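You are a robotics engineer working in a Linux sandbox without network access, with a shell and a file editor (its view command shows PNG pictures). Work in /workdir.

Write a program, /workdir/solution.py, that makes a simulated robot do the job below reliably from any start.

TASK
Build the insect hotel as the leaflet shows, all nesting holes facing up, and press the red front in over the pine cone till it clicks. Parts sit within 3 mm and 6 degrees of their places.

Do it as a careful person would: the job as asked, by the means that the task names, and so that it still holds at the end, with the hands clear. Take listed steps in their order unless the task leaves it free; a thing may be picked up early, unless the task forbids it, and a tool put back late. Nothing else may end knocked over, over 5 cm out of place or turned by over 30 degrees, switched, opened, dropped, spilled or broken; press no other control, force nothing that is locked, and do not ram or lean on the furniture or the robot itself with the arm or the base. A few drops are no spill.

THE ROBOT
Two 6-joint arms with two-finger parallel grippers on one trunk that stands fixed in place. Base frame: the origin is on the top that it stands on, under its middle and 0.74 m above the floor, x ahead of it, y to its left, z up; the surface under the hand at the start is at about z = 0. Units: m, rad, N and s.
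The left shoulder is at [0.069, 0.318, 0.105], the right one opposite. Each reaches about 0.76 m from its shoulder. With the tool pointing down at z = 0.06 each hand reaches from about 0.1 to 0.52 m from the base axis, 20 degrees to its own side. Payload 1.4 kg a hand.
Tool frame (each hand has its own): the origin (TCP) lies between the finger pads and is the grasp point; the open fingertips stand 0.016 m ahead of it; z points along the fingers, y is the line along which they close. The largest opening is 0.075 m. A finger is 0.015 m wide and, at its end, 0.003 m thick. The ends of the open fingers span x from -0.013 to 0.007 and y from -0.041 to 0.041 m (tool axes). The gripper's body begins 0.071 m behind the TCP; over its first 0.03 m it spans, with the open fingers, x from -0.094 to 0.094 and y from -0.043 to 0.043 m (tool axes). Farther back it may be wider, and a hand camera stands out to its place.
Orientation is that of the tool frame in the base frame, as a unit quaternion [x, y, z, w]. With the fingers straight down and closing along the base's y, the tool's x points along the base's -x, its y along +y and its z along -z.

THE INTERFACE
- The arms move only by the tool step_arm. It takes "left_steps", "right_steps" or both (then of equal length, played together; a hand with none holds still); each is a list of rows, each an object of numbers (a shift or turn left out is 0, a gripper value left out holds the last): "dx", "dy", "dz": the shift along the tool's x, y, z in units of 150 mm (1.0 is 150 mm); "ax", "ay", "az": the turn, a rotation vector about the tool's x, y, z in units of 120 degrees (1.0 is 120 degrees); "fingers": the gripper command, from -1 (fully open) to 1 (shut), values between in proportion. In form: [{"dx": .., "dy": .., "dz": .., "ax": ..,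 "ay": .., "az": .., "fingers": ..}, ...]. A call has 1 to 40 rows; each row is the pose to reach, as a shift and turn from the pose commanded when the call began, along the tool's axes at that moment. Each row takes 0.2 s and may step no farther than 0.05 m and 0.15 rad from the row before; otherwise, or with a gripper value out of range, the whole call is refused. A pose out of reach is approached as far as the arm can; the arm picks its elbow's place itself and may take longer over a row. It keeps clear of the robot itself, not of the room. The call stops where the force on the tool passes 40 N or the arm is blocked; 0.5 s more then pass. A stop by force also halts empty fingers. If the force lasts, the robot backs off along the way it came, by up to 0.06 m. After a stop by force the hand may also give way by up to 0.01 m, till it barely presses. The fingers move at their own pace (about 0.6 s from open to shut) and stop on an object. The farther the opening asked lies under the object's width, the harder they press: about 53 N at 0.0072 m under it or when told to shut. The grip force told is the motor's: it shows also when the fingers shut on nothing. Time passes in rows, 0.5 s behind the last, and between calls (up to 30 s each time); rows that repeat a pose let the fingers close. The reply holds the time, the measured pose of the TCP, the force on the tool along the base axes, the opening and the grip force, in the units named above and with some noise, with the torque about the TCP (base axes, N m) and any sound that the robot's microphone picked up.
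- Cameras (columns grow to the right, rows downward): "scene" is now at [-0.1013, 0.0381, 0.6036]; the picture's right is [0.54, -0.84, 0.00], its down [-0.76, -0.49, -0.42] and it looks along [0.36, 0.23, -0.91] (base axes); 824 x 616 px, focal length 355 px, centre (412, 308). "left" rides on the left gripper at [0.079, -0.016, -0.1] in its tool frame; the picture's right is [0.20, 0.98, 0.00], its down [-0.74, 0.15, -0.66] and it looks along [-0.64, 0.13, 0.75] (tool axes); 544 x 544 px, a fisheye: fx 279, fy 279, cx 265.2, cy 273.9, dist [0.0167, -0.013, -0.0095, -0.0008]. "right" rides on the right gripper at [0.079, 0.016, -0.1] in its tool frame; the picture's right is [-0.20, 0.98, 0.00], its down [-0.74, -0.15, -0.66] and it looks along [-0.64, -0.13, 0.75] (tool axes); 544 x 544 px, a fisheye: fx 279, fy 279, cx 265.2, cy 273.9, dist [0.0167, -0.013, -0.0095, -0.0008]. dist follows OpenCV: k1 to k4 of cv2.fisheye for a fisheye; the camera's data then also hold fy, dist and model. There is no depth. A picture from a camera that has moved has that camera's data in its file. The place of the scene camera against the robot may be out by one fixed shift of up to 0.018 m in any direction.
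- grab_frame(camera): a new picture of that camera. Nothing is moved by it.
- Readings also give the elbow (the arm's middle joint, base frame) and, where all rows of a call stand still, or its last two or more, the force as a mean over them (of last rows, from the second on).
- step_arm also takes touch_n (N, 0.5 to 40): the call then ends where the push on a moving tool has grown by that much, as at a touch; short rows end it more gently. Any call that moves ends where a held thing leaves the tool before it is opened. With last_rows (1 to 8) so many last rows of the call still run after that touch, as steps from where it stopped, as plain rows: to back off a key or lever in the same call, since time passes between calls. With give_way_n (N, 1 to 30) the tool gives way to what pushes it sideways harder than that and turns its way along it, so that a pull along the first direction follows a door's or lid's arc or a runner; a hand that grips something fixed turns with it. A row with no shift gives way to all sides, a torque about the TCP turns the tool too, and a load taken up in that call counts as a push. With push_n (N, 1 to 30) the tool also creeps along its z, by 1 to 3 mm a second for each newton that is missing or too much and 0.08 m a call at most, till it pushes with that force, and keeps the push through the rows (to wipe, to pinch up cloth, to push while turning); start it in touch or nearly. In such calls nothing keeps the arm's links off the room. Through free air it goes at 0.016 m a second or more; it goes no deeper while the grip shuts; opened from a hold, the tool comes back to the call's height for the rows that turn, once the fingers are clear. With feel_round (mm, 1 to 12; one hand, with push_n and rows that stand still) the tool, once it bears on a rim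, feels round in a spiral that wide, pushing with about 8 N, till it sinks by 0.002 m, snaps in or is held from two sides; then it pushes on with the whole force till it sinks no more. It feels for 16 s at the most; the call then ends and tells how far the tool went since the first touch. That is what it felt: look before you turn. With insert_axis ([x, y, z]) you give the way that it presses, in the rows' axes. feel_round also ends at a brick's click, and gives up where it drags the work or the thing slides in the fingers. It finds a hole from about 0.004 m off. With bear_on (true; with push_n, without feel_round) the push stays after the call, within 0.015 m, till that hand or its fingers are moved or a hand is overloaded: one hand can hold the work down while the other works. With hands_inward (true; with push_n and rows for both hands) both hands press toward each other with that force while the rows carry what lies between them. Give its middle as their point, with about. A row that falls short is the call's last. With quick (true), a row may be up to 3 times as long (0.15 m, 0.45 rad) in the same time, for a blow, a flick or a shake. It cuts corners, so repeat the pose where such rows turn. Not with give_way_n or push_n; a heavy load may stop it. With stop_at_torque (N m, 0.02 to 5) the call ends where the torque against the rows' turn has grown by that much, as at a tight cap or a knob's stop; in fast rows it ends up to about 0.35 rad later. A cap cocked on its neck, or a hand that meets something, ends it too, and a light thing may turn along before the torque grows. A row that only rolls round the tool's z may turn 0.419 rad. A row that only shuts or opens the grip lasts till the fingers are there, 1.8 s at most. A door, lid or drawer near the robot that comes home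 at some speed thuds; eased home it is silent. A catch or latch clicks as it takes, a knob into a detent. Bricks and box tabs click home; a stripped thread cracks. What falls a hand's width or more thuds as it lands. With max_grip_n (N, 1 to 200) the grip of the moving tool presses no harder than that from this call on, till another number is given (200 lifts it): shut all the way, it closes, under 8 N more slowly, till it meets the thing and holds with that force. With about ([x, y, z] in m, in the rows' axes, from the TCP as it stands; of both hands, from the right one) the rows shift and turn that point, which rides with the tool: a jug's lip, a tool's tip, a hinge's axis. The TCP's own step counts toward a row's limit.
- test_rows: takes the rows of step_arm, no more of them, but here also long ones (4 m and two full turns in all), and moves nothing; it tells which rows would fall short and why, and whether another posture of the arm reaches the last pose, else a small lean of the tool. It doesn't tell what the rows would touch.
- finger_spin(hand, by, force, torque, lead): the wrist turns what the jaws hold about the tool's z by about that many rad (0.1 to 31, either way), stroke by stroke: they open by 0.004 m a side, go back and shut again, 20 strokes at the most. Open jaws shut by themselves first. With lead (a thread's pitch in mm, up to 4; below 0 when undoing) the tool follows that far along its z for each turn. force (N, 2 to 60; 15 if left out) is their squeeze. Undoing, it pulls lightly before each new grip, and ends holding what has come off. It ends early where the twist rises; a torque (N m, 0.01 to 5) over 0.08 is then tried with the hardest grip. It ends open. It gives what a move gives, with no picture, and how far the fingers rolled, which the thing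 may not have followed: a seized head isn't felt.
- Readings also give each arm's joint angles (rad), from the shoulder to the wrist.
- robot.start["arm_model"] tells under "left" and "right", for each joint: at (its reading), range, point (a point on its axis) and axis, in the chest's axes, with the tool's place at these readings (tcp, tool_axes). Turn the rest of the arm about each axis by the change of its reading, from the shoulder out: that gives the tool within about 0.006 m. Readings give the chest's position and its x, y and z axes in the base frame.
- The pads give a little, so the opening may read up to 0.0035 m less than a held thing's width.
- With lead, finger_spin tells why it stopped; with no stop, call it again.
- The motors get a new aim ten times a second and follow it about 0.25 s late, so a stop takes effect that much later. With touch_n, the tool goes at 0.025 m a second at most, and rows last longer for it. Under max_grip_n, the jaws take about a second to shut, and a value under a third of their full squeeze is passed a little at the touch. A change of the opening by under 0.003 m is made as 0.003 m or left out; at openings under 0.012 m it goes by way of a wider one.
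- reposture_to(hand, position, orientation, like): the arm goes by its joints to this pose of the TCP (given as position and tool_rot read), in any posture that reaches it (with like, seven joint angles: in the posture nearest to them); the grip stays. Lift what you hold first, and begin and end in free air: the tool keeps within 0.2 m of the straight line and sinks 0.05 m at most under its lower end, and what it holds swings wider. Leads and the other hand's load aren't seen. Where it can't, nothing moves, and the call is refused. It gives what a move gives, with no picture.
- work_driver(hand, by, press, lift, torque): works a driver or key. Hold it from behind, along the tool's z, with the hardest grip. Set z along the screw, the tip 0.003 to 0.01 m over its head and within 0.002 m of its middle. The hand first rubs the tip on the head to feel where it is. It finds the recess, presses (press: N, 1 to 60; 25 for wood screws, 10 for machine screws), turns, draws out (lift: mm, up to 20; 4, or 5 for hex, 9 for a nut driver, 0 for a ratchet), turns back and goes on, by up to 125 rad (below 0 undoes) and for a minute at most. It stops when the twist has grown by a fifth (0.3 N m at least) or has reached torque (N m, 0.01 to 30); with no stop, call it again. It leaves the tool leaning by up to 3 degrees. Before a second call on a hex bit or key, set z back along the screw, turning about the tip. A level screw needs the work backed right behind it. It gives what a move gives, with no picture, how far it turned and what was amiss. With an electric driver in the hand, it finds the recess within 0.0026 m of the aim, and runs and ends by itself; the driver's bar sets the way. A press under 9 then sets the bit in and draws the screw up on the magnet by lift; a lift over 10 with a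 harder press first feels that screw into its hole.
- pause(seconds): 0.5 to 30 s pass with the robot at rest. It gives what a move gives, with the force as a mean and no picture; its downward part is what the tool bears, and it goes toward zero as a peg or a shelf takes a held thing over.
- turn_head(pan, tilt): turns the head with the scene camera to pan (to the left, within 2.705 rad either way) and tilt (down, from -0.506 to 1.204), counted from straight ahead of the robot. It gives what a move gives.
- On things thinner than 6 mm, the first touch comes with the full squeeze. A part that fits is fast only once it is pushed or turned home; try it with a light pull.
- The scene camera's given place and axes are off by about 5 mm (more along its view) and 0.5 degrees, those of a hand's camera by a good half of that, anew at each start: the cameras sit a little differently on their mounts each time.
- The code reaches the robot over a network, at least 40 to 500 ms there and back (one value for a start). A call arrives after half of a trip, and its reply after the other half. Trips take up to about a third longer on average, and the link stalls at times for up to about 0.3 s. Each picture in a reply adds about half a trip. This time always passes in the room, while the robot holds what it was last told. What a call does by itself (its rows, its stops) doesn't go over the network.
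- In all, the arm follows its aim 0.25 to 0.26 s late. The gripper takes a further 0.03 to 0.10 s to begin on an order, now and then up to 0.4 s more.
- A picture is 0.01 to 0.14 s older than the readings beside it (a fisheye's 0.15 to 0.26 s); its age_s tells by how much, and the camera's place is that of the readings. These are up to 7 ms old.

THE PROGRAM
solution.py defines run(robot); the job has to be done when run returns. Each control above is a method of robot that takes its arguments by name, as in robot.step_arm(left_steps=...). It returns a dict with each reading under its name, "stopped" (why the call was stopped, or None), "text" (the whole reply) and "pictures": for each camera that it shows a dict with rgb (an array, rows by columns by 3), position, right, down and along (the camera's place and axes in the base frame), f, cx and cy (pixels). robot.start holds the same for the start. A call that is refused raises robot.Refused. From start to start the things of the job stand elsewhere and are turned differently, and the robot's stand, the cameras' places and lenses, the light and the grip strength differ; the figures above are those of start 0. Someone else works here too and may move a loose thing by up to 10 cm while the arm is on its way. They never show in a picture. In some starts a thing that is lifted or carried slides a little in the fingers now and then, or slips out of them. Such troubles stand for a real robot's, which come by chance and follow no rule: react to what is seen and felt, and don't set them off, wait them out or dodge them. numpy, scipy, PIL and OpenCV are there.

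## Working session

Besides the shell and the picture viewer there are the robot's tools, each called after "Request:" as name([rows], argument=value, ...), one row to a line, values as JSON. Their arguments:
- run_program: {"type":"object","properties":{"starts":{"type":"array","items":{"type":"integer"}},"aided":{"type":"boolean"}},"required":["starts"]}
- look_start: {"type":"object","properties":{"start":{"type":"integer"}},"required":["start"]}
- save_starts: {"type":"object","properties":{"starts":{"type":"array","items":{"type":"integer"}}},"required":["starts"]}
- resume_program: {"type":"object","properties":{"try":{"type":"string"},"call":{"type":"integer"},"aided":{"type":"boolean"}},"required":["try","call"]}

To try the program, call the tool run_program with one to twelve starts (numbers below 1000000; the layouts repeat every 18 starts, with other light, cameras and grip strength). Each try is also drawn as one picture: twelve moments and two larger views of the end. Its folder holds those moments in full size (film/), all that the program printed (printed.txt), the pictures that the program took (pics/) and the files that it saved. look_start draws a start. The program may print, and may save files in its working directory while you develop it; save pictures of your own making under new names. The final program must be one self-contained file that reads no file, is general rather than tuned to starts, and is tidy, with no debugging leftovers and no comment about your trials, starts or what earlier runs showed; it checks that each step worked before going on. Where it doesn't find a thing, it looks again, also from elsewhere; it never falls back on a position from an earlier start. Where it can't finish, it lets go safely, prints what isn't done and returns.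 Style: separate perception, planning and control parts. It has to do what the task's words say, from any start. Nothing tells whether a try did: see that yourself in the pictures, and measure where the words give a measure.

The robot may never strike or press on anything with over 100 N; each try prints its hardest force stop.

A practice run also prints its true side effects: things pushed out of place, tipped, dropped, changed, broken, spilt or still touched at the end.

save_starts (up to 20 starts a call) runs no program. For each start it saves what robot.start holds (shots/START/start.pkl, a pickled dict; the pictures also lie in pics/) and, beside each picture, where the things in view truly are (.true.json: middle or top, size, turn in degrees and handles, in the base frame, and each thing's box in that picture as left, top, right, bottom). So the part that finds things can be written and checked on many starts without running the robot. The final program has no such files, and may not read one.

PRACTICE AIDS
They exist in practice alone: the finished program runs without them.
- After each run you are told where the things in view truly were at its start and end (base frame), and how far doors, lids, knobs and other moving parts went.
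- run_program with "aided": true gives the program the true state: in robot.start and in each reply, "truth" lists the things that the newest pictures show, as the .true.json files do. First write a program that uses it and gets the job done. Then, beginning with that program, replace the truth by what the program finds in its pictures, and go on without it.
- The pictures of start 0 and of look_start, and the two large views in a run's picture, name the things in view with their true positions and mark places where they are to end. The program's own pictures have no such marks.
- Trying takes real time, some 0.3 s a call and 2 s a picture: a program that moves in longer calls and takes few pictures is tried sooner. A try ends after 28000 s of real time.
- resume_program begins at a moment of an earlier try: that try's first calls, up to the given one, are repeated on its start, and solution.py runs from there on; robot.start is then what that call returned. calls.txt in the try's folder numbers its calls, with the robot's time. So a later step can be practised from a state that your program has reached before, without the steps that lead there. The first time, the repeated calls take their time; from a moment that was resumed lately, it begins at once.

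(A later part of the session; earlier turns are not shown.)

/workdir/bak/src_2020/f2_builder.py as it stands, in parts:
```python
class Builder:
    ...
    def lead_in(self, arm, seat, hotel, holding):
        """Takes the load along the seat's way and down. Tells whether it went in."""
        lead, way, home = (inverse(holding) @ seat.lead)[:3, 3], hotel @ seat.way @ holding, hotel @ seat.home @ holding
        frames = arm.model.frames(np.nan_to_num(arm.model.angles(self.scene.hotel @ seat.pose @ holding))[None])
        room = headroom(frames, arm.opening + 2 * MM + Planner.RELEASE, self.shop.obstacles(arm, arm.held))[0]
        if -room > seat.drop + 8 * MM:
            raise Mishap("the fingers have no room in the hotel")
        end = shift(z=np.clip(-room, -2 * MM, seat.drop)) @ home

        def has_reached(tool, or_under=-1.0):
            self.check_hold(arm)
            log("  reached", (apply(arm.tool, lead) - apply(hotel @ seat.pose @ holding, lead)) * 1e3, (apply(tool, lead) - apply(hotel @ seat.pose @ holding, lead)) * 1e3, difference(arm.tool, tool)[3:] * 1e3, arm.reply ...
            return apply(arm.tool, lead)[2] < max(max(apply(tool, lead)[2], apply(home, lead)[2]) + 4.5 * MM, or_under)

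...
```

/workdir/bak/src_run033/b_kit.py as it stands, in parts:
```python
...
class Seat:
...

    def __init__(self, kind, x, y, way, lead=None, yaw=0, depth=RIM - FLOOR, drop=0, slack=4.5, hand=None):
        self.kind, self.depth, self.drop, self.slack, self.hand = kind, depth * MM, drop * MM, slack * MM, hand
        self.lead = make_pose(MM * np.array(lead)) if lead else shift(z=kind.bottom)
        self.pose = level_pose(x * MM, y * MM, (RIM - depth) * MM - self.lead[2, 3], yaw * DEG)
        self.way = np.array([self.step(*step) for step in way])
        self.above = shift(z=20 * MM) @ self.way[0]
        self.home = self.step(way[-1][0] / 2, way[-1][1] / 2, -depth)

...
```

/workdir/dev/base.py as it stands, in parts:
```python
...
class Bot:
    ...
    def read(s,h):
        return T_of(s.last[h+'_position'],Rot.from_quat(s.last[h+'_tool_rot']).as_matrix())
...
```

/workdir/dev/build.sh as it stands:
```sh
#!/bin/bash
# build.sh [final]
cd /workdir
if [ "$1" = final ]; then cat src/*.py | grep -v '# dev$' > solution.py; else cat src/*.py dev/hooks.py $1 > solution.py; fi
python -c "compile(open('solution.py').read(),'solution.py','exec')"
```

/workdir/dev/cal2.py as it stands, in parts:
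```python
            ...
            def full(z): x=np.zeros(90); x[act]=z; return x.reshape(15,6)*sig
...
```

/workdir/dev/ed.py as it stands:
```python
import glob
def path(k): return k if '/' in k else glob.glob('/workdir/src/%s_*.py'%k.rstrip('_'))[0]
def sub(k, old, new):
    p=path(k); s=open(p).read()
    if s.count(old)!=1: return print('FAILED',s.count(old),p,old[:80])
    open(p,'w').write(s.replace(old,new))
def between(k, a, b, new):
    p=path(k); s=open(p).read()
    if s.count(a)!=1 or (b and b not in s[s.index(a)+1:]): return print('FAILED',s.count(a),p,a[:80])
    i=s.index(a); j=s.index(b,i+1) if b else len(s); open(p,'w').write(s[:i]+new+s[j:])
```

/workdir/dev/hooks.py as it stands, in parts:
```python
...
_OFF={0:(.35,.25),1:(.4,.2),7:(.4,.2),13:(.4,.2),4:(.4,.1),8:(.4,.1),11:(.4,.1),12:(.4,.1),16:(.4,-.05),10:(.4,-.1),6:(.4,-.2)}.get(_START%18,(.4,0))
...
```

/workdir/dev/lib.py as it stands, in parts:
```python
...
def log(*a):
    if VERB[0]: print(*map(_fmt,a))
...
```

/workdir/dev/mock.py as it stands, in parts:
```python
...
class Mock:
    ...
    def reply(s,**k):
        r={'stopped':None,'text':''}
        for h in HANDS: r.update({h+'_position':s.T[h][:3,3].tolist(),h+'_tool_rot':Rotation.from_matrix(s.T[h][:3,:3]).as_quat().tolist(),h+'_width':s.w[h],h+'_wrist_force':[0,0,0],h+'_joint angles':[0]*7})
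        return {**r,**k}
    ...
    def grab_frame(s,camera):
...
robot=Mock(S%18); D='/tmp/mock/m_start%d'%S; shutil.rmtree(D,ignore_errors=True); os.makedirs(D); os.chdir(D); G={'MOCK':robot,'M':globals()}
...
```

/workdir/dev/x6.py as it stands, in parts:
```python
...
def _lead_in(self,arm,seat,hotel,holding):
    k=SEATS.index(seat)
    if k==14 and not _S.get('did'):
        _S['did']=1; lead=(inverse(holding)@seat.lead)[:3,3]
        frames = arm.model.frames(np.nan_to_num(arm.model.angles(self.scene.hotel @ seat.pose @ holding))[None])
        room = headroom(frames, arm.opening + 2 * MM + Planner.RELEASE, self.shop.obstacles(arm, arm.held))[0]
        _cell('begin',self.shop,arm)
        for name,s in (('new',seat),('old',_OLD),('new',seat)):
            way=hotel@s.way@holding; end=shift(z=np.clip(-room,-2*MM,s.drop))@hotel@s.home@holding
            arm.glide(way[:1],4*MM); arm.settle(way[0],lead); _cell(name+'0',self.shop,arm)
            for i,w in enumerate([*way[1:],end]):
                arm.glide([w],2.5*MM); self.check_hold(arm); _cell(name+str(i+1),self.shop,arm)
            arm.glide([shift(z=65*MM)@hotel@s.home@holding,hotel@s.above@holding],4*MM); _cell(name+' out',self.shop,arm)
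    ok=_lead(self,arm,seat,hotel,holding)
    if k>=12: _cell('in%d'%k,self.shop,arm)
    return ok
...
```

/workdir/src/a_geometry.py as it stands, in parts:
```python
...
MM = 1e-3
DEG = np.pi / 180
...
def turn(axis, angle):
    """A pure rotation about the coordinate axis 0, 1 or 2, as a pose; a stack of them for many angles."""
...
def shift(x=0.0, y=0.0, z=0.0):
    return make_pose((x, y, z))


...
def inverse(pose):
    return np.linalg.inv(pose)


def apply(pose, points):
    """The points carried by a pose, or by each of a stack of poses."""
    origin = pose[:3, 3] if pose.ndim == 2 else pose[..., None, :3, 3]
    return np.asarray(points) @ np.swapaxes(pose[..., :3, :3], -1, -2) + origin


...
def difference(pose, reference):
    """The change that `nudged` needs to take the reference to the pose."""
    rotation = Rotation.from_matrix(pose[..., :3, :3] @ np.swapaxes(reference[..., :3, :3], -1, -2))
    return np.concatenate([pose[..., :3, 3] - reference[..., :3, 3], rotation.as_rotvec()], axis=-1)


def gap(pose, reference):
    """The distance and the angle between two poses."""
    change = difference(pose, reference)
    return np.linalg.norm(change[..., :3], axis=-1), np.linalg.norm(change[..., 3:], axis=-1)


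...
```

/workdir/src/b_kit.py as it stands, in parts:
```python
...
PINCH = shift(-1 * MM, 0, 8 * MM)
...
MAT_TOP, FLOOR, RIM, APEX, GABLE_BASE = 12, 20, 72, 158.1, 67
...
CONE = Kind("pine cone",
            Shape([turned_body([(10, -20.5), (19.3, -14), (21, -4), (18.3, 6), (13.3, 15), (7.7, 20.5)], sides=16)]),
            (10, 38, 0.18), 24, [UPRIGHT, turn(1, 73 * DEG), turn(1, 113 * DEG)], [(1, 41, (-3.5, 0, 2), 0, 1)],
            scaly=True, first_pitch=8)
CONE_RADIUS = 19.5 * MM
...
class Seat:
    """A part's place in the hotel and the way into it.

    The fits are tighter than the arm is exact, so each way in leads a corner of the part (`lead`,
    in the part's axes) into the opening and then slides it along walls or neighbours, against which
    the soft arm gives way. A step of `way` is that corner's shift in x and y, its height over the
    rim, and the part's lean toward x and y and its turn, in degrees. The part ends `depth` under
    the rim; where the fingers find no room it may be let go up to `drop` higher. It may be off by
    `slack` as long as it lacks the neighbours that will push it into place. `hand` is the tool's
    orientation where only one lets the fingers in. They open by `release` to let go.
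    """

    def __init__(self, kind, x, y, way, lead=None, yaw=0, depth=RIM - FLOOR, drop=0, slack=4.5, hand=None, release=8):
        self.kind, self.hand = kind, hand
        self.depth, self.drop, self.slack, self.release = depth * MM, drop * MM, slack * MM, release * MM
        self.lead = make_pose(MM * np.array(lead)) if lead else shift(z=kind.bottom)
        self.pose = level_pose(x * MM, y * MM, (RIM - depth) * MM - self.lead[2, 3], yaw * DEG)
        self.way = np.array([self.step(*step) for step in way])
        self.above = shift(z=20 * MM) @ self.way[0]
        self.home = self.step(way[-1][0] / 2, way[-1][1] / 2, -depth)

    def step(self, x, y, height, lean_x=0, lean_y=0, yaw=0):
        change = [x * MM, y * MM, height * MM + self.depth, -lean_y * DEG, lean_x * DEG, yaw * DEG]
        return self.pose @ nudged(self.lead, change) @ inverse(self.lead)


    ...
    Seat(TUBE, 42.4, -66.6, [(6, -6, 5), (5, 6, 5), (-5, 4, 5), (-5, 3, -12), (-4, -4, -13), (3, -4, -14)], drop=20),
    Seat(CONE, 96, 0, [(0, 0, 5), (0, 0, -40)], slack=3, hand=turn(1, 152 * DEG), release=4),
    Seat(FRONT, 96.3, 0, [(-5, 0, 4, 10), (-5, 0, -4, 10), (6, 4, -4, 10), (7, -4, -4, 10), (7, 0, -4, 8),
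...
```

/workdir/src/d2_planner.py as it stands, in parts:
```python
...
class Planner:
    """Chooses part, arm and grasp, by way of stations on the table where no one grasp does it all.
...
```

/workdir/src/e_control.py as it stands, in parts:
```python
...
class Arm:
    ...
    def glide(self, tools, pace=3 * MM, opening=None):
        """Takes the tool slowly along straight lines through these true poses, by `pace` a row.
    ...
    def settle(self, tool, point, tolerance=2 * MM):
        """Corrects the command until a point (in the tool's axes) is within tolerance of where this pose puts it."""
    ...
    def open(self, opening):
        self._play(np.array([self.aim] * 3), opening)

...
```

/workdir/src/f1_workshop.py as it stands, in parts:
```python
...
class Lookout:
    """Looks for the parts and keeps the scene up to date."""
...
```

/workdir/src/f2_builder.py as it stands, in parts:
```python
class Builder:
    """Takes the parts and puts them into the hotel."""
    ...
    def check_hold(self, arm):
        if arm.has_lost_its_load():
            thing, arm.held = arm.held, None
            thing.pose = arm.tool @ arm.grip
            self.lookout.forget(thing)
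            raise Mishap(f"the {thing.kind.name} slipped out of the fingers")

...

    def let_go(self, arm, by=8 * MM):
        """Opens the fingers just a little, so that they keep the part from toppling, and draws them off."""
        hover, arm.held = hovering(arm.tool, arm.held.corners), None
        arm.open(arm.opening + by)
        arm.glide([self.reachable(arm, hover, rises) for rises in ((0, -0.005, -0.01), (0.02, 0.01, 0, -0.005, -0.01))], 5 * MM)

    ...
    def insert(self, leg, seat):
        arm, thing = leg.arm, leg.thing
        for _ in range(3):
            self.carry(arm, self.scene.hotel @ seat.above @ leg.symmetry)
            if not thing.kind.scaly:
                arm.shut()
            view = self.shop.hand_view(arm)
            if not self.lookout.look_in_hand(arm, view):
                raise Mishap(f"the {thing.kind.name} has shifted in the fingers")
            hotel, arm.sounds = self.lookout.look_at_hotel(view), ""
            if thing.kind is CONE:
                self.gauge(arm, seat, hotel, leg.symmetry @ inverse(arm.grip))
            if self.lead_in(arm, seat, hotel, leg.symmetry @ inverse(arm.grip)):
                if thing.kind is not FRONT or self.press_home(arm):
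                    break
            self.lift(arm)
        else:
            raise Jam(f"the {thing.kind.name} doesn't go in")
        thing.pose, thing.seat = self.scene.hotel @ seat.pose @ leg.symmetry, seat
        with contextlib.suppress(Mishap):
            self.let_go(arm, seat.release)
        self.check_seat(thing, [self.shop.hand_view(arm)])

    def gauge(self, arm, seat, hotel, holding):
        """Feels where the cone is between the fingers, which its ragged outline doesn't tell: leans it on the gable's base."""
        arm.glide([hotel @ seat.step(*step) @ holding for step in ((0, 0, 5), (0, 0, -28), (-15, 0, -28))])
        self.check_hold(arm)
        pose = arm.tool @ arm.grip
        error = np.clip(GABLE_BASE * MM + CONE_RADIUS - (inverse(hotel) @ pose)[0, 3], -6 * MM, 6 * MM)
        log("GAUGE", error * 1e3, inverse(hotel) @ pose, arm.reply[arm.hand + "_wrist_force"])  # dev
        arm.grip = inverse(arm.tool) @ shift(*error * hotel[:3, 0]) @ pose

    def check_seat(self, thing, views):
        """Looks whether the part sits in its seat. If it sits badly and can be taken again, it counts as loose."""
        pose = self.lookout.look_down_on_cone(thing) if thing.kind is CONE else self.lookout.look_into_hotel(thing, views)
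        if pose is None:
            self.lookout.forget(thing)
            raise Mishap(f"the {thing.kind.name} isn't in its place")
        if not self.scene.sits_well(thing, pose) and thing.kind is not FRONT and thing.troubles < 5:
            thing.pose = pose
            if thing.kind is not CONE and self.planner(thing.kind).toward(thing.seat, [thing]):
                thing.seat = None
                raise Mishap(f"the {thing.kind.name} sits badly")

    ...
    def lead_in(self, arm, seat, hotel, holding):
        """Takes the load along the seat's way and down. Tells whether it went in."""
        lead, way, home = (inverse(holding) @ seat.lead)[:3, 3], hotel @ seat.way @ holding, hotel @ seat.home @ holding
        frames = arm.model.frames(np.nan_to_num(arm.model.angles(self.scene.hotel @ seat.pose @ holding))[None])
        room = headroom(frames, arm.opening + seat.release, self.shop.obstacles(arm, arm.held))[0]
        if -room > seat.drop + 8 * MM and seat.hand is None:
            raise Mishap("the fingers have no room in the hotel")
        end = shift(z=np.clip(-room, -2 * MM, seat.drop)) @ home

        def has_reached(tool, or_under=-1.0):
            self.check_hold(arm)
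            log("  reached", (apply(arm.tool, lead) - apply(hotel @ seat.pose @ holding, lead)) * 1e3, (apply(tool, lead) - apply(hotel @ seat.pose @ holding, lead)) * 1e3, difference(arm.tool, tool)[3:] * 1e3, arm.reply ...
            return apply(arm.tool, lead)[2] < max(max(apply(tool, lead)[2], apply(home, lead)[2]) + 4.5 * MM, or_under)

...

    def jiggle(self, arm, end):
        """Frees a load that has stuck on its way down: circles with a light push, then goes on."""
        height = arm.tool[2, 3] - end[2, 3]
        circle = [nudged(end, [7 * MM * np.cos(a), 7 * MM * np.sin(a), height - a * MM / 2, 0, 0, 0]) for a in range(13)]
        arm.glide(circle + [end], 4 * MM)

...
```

```bash
cd /workdir; cat > /tmp/e.py <<'EOF'
exec(open('/workdir/dev/ed.py').read())
sub('b','Seat(CONE, 96, 0, [(0, 0, 5), (0, 0, -40)], slack=3, hand=turn(1, 152 * DEG), release=4)','Seat(CONE, 96, 0, [(0, 0, 5), (0, 0, -28)], slack=3, hand=turn(1, 152 * DEG))')
sub('b',' They open by `release` to let go.\n','\n')
sub('b','''slack=4.5, hand=None, release=8):
        self.kind, self.hand = kind, hand
        self.depth, self.drop, self.slack, self.release = depth * MM, drop * MM, slack * MM, release * MM
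''','''slack=4.5, hand=None):
        self.kind, self.depth, self.drop, self.slack, self.hand = kind, depth * MM, drop * MM, slack * MM, hand
''')
sub('f2','arm.opening + seat.release, self','arm.opening + 2 * MM + Planner.RELEASE, self')
sub('f2','if -room > seat.drop + 8 * MM and seat.hand is None:','if -room > seat.drop + 8 * MM:')
sub('f2','    def let_go(self, arm, by=8 * MM):','    def let_go(self, arm, by=Planner.RELEASE):')
sub('f2','arm.open(arm.opening + by)','arm.open(arm.opening + 2 * MM + by)')
sub('f2','''            if thing.kind is CONE:
                self.gauge(arm, seat, hotel, leg.symmetry @ inverse(arm.grip))
            if self.lead_in(arm, seat, hotel, leg.symmetry @ inverse(arm.grip)):
''','''            bring_in = self.stand_cone if thing.kind is CONE else self.lead_in
            if bring_in(arm, seat, hotel, leg.symmetry @ inverse(arm.grip)):
''')
sub('f2','self.let_go(arm, seat.release)','self.let_go(arm, 2 * MM if thing.kind is CONE else Planner.RELEASE)')
between('f2','    def gauge(self','    def check_seat(','')
sub('f2','''    def jiggle(self, arm, end):''','''    def stand_cone(self, arm, seat, hotel, holding):
        """Stands the cone on the floor, since no wall guides it and it would hop if dropped. Tells whether it got there.

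        Its ragged outline doesn't show just where the fingers have it, so it is first touched against the gable's base.
        """
        arm.glide(hotel @ np.array([*seat.way, seat.step(-15, 0, -28)]) @ holding)
        touch = (inverse(hotel) @ arm.tool @ arm.grip)[0, 3]
        offset = shift(x=np.clip(touch - GABLE_BASE * MM - CONE_RADIUS, -6 * MM, 6 * MM))
        log("GAUGE", offset[0, 3] * 1e3, inverse(hotel) @ arm.tool @ arm.grip, arm.reply[arm.hand + "_wrist_force"])  # dev
        way = hotel @ offset @ np.array([seat.step(0, 0, height) for height in (-28, -42, -53.5)]) @ holding
        arm.glide(way[:2])
        arm.settle(way[1], PINCH[:3, 3], 0.8 * MM)
        arm.glide(way[2:], 2 * MM)
        log("  stood", difference(arm.tool, way[2]) * 1e3, apply(inverse(hotel) @ arm.tool, PINCH[:3, 3]) * 1e3, arm.reply[arm.hand + "_wrist_force"])  # dev
        self.check_hold(arm)
        return gap(arm.tool, way[2])[0] < 9 * MM

    def jiggle(self, arm, end):''')
EOF
python /tmp/e.py; cat > dev/x10.py <<'EOF'

PICK={s:[15] for s in range(1000)}
def _note(tag,shop,arm):
    p,t=np.full(3,np.nan),None
    for cam in (arm.hand,'scene'):
        T=[t for t in shop.robot.grab_frame(camera=cam).get('truth') or [] if t['name']=='pine cone']
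        if T: p,t=np.array(T[0]['centre'])-[_OFF[0]-.105,_OFF[1]+.02,0],T[0]['tilt']; break
    sc=shop.scene; log('NOTE',tag,arm.hand,'true',(apply(inverse(sc.hotel)@sc.jig,p)-[.096,0,.041])*1e3,'tilt',t,'w',arm.opening*1e3)
_lg=Builder.let_go
def _let(self,arm,*a):
    seat=arm.held.seat
    if seat: _note('in',self.shop,arm)
    _lg(self,arm,*a)
    if seat: _note('free',self.shop,arm)
Builder.let_go=_let
Lookout.misplaced_parts=lambda self:[]
if 'mock' in os.getcwd(): cone_axis=lambda *a:(0,0,1)
EOF
(timeout 550 python dev/mock.py 242 dev/x10.py & timeout 550 python dev/mock.py 244 dev/x10.py; wait); grep -hv HIT /tmp/mock/m_start242/log.txt | tail -16 | cut -c1-200; bash dev/build.sh dev/x10.py
```

```text
mock 244 calls 102 cpu 47 bad [(0, 196), (1, 249), (2, 107), (3, 116), (4, 156), (5, 155), (6, 138), (7, 131), (8, 70), (9, 94), (10, 109), (11, 434), (12, 289), (13, 237), (14, 239), (15, 6), (16, 332), (17, 346), (18, 235)] mishaps 0 hits 7
mock 242 calls 96 cpu 63 bad [(0, 196), (1, 249), (2, 107), (3, 116), (4, 155), (5, 162), (6, 138), (7, 131), (8, 113), (9, 104), (10, 98), (11, 346), (12, 208), (13, 237), (14, 239), (15, 6), (16, 305), (17, 346), (18, 235)] mishaps 0 hits 11
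  75   54 shut 40.8 41 [-0.47 1.21 -0.96 3.08 2.87 1.88]
  79   55 hotel 0.632 498 [0.11 -0.08 -0.27 -0.92 -0.04 -0.04] 30
  80   55 GAUGE -5.4 <81.1 -0.1 64.5 yaw75.0 lean-0.0,0.0> [0, 0, 0]
  82   55   stood [0.04 0.07 0.00 0.02 -0.02 0.19] [85.8 0.1 40.0] [0, 0, 0]
  84   55 NOTE in left true [nan nan nan] tilt None w 40.8
  88   55 NOTE free left true [nan nan nan] tilt None w 44.8
  91   56 bearings left 0.958 94 [0.08 0.07 0.29 0.01 0.98 -0.71]
  91   57 hotel 0.818 329 [-0.09 -0.04 0.02 0.26 -0.09 0.38] 32
  91   57 CONE 0.0683 0.8 [-4.5 -4.7]  32
  93   58 bearings left 0.968 142 [0.14 0.05 0.13 0.29 0.93 0.33]
  93   58 hotel 0.772 378 [0.01 0.03 0.09 0.69 -1.04 0.45] 33
  93   59 CONE 0.0699 0.8 [-6.9 7.0]  33
  95   60 bearings left 0.952 90 [0.03 0.06 0.02 0.01 0.11 -0.12]
  95   60 hotel 0.787 250 [-0.07 -0.03 0.04 0.46 0.24 0.25] 34
  95   61 CONE 0.0799 0.867 [-1.20 -1.10]  34
  96   61 end cpu 63.6 MB 750
```

```bash
cd /workdir; ls src dev bak; wc -l src/*.py solution.py
```

```text
08:53 run 025 = full aided 72..81 (bak/src_run025)
10:15 025: boards TOPPLE at upright stations 6/25 (before touch put_down 2/56) -> main failure; 76,78,81
10:45 solution.py = stub for resume 025_start81 call 498 (release steps); rebuild after
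11:12 027: after opening, tool sinks 3.5 mm (stored press) -> finger lands on the KEY top (only 2-4 mm below tips) = likely topple cause
11:20 028 confirms: relax before opening keeps board up -> Arm.relax in put_down DONE. next: 78 stops at 539/573, 81 no aside leg, 76 hotel displaced
11:30 board insertion: 3/22 legs stuck on rim (3 tries each), regrasp fixes; maybe yaw error >10 mrad (idea: yaw wiggle / vary yaw per try)
025_72: real slide of board under-measured by edge-on in-hand fit (scene view as 2nd view would help); regrasp recovered
11:40 done: scoop start pose checked, board way deeper + yaw wiggle. scoop coverage 79% (dev/t6.py); idea if time: shove primitive. next: run 029 = UNAIDED dev build 82..91
run 029 (unaided dev, 82..91): 8/10; 82 failed at tubes, 84 at 3rd block (tilted on mat edge)
029_84: endless false 'forget' of far tubes via scene view -> need alarm memory. 029_82: tube slid 17 mm (seen in hand!), then fell INTO hotel cell; finder doesn't look there
12:55 done: scene cam registered once, alarms, regrip after big slide (depth_of_grip). next: finder inside hotel (029_82 calls 110-150)
13:05 written find_in_the_hotel (dev/t8.py)
13:10 find_in_the_hotel works on 82. dev/final.py RUN = sheet of last hotel pictures (from pics/)
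13:20 dev/final.py RUN [k-th last] written
029's 8 successes verified visually
15:15 board in-hand: keep unmoved fit if turn >35 mrad gains <0.06
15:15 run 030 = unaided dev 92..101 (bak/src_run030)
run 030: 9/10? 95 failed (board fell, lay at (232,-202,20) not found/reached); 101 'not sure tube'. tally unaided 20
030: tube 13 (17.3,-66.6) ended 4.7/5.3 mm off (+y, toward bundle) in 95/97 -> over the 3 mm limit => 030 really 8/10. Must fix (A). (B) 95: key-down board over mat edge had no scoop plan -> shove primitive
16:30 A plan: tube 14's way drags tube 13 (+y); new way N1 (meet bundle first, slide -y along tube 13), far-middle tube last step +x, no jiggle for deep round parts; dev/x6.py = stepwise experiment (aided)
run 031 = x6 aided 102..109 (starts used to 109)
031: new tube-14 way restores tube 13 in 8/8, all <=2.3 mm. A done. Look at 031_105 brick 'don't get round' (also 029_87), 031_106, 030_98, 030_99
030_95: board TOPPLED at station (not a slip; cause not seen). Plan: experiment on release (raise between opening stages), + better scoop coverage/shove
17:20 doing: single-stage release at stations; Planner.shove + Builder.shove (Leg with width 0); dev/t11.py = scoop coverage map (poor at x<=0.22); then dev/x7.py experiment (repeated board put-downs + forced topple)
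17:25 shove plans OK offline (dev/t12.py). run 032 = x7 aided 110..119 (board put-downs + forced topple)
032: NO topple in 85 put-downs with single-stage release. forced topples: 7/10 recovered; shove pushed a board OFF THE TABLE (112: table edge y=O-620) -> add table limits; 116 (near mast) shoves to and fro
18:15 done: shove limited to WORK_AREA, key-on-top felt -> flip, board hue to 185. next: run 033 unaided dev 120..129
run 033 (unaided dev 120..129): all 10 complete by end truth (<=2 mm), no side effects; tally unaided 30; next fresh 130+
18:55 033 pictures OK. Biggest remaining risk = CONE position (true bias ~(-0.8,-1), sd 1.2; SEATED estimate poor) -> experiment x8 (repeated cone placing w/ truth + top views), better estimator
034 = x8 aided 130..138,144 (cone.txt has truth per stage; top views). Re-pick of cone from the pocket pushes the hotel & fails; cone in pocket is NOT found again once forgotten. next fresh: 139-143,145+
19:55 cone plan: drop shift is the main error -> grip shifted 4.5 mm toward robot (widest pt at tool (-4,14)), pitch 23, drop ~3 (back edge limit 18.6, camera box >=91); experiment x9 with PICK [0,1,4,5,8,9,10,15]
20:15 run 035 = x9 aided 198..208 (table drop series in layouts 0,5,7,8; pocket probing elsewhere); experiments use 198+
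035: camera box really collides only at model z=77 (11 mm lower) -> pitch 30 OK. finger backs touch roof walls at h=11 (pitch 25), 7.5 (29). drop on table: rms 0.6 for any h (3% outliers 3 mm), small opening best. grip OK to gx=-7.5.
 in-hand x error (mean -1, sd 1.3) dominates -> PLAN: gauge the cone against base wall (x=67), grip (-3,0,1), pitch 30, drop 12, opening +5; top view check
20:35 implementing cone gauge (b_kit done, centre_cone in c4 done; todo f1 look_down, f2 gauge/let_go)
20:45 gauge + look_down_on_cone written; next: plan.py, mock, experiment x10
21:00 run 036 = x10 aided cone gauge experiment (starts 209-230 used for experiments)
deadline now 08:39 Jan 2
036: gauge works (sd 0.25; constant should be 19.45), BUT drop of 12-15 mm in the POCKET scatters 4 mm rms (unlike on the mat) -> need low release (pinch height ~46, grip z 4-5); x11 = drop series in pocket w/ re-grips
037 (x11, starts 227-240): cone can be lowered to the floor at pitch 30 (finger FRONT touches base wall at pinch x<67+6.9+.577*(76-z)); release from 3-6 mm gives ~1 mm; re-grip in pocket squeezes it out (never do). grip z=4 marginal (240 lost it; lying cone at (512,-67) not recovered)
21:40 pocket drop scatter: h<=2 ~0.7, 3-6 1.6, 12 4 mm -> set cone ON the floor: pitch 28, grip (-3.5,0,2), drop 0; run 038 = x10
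bak:
sol_015.py
src_013
src_1400
src_1540
src_1700
src_1935
src_2020
src_run020
src_run022
src_run024
src_run025
src_run029
src_run030
src_run033

dev:
G.pkl
H17.pkl
ba.py
base.py
bh.py
build.sh
bund.py
cal0.py
cal1.py
cal2.py
cell.py
cone10.py
cone11.py
cone12.py
cone13.py
cone14.py
cone15.py
cone2.py
cone3.py
cone4.py
cone5.py
cone6.py
cone7.py
cone8.py
cone9.py
cones.pkl
det.py
detall.sh
e1.py
e2.py
e3.py
e4.py
ed.py
ends.py
ends2.py
ends3.py
final.py
fing.py
flip.py
front.py
front2.py
geo.py
geo2.py
hooks.py
inhand.py
ins.py
k0.py
keep.py
keep2.py
keep3.py
keep4.py
keep5.py
keep6.py
keep7.py
kin.py
lg.sh
lib.py
ls_truth.py
marks.py
mis.sh
mock.py
near.py
orth.py
plan.py
pp.py
r1.py
refind.py
scene0.pkl
scene1.pkl
scene10.pkl
scene11.pkl
scene12.pkl
scene13.pkl
scene14.pkl
scene15.pkl
scene16.pkl
scene17.pkl
scene2.pkl
scene3.pkl
scene4.pkl
scene5.pkl
scene6.pkl
scene7.pkl
scene8.pkl
scene9.pkl
seated.py
sec.sh
seg.sh
sheet.py
show.py
slips.py
story.py
t.py
t1.py
t10.py
t11.py
t12.py
t2.py
t3.py
t4.py
t5.py
t6.py
t7.py
t8.py
t9.py
topple.py
tr.py
truecam.py
x1.py
x10.py
x11.py
x2.py
x3.py
x4.py
x5.py
x6.py
x7.py
x8.py
x9.py

src:
a_geometry.py
b_kit.py
c1_view.py
c2_calibration.py
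c3_scene.py
c4_finder.py
d1_room.py
d2_planner.py
e_control.py
f1_workshop.py
f2_builder.py
   278 src/a_geometry.py
   277 src/b_kit.py
   230 src/c1_view.py
    79 src/c2_calibration.py
   156 src/c3_scene.py
   248 src/c4_finder.py
   169 src/d1_room.py
   215 src/d2_planner.py
   151 src/e_control.py
   333 src/f1_workshop.py
   358 src/f2_builder.py
  2555 solution.py
  5049 total
```

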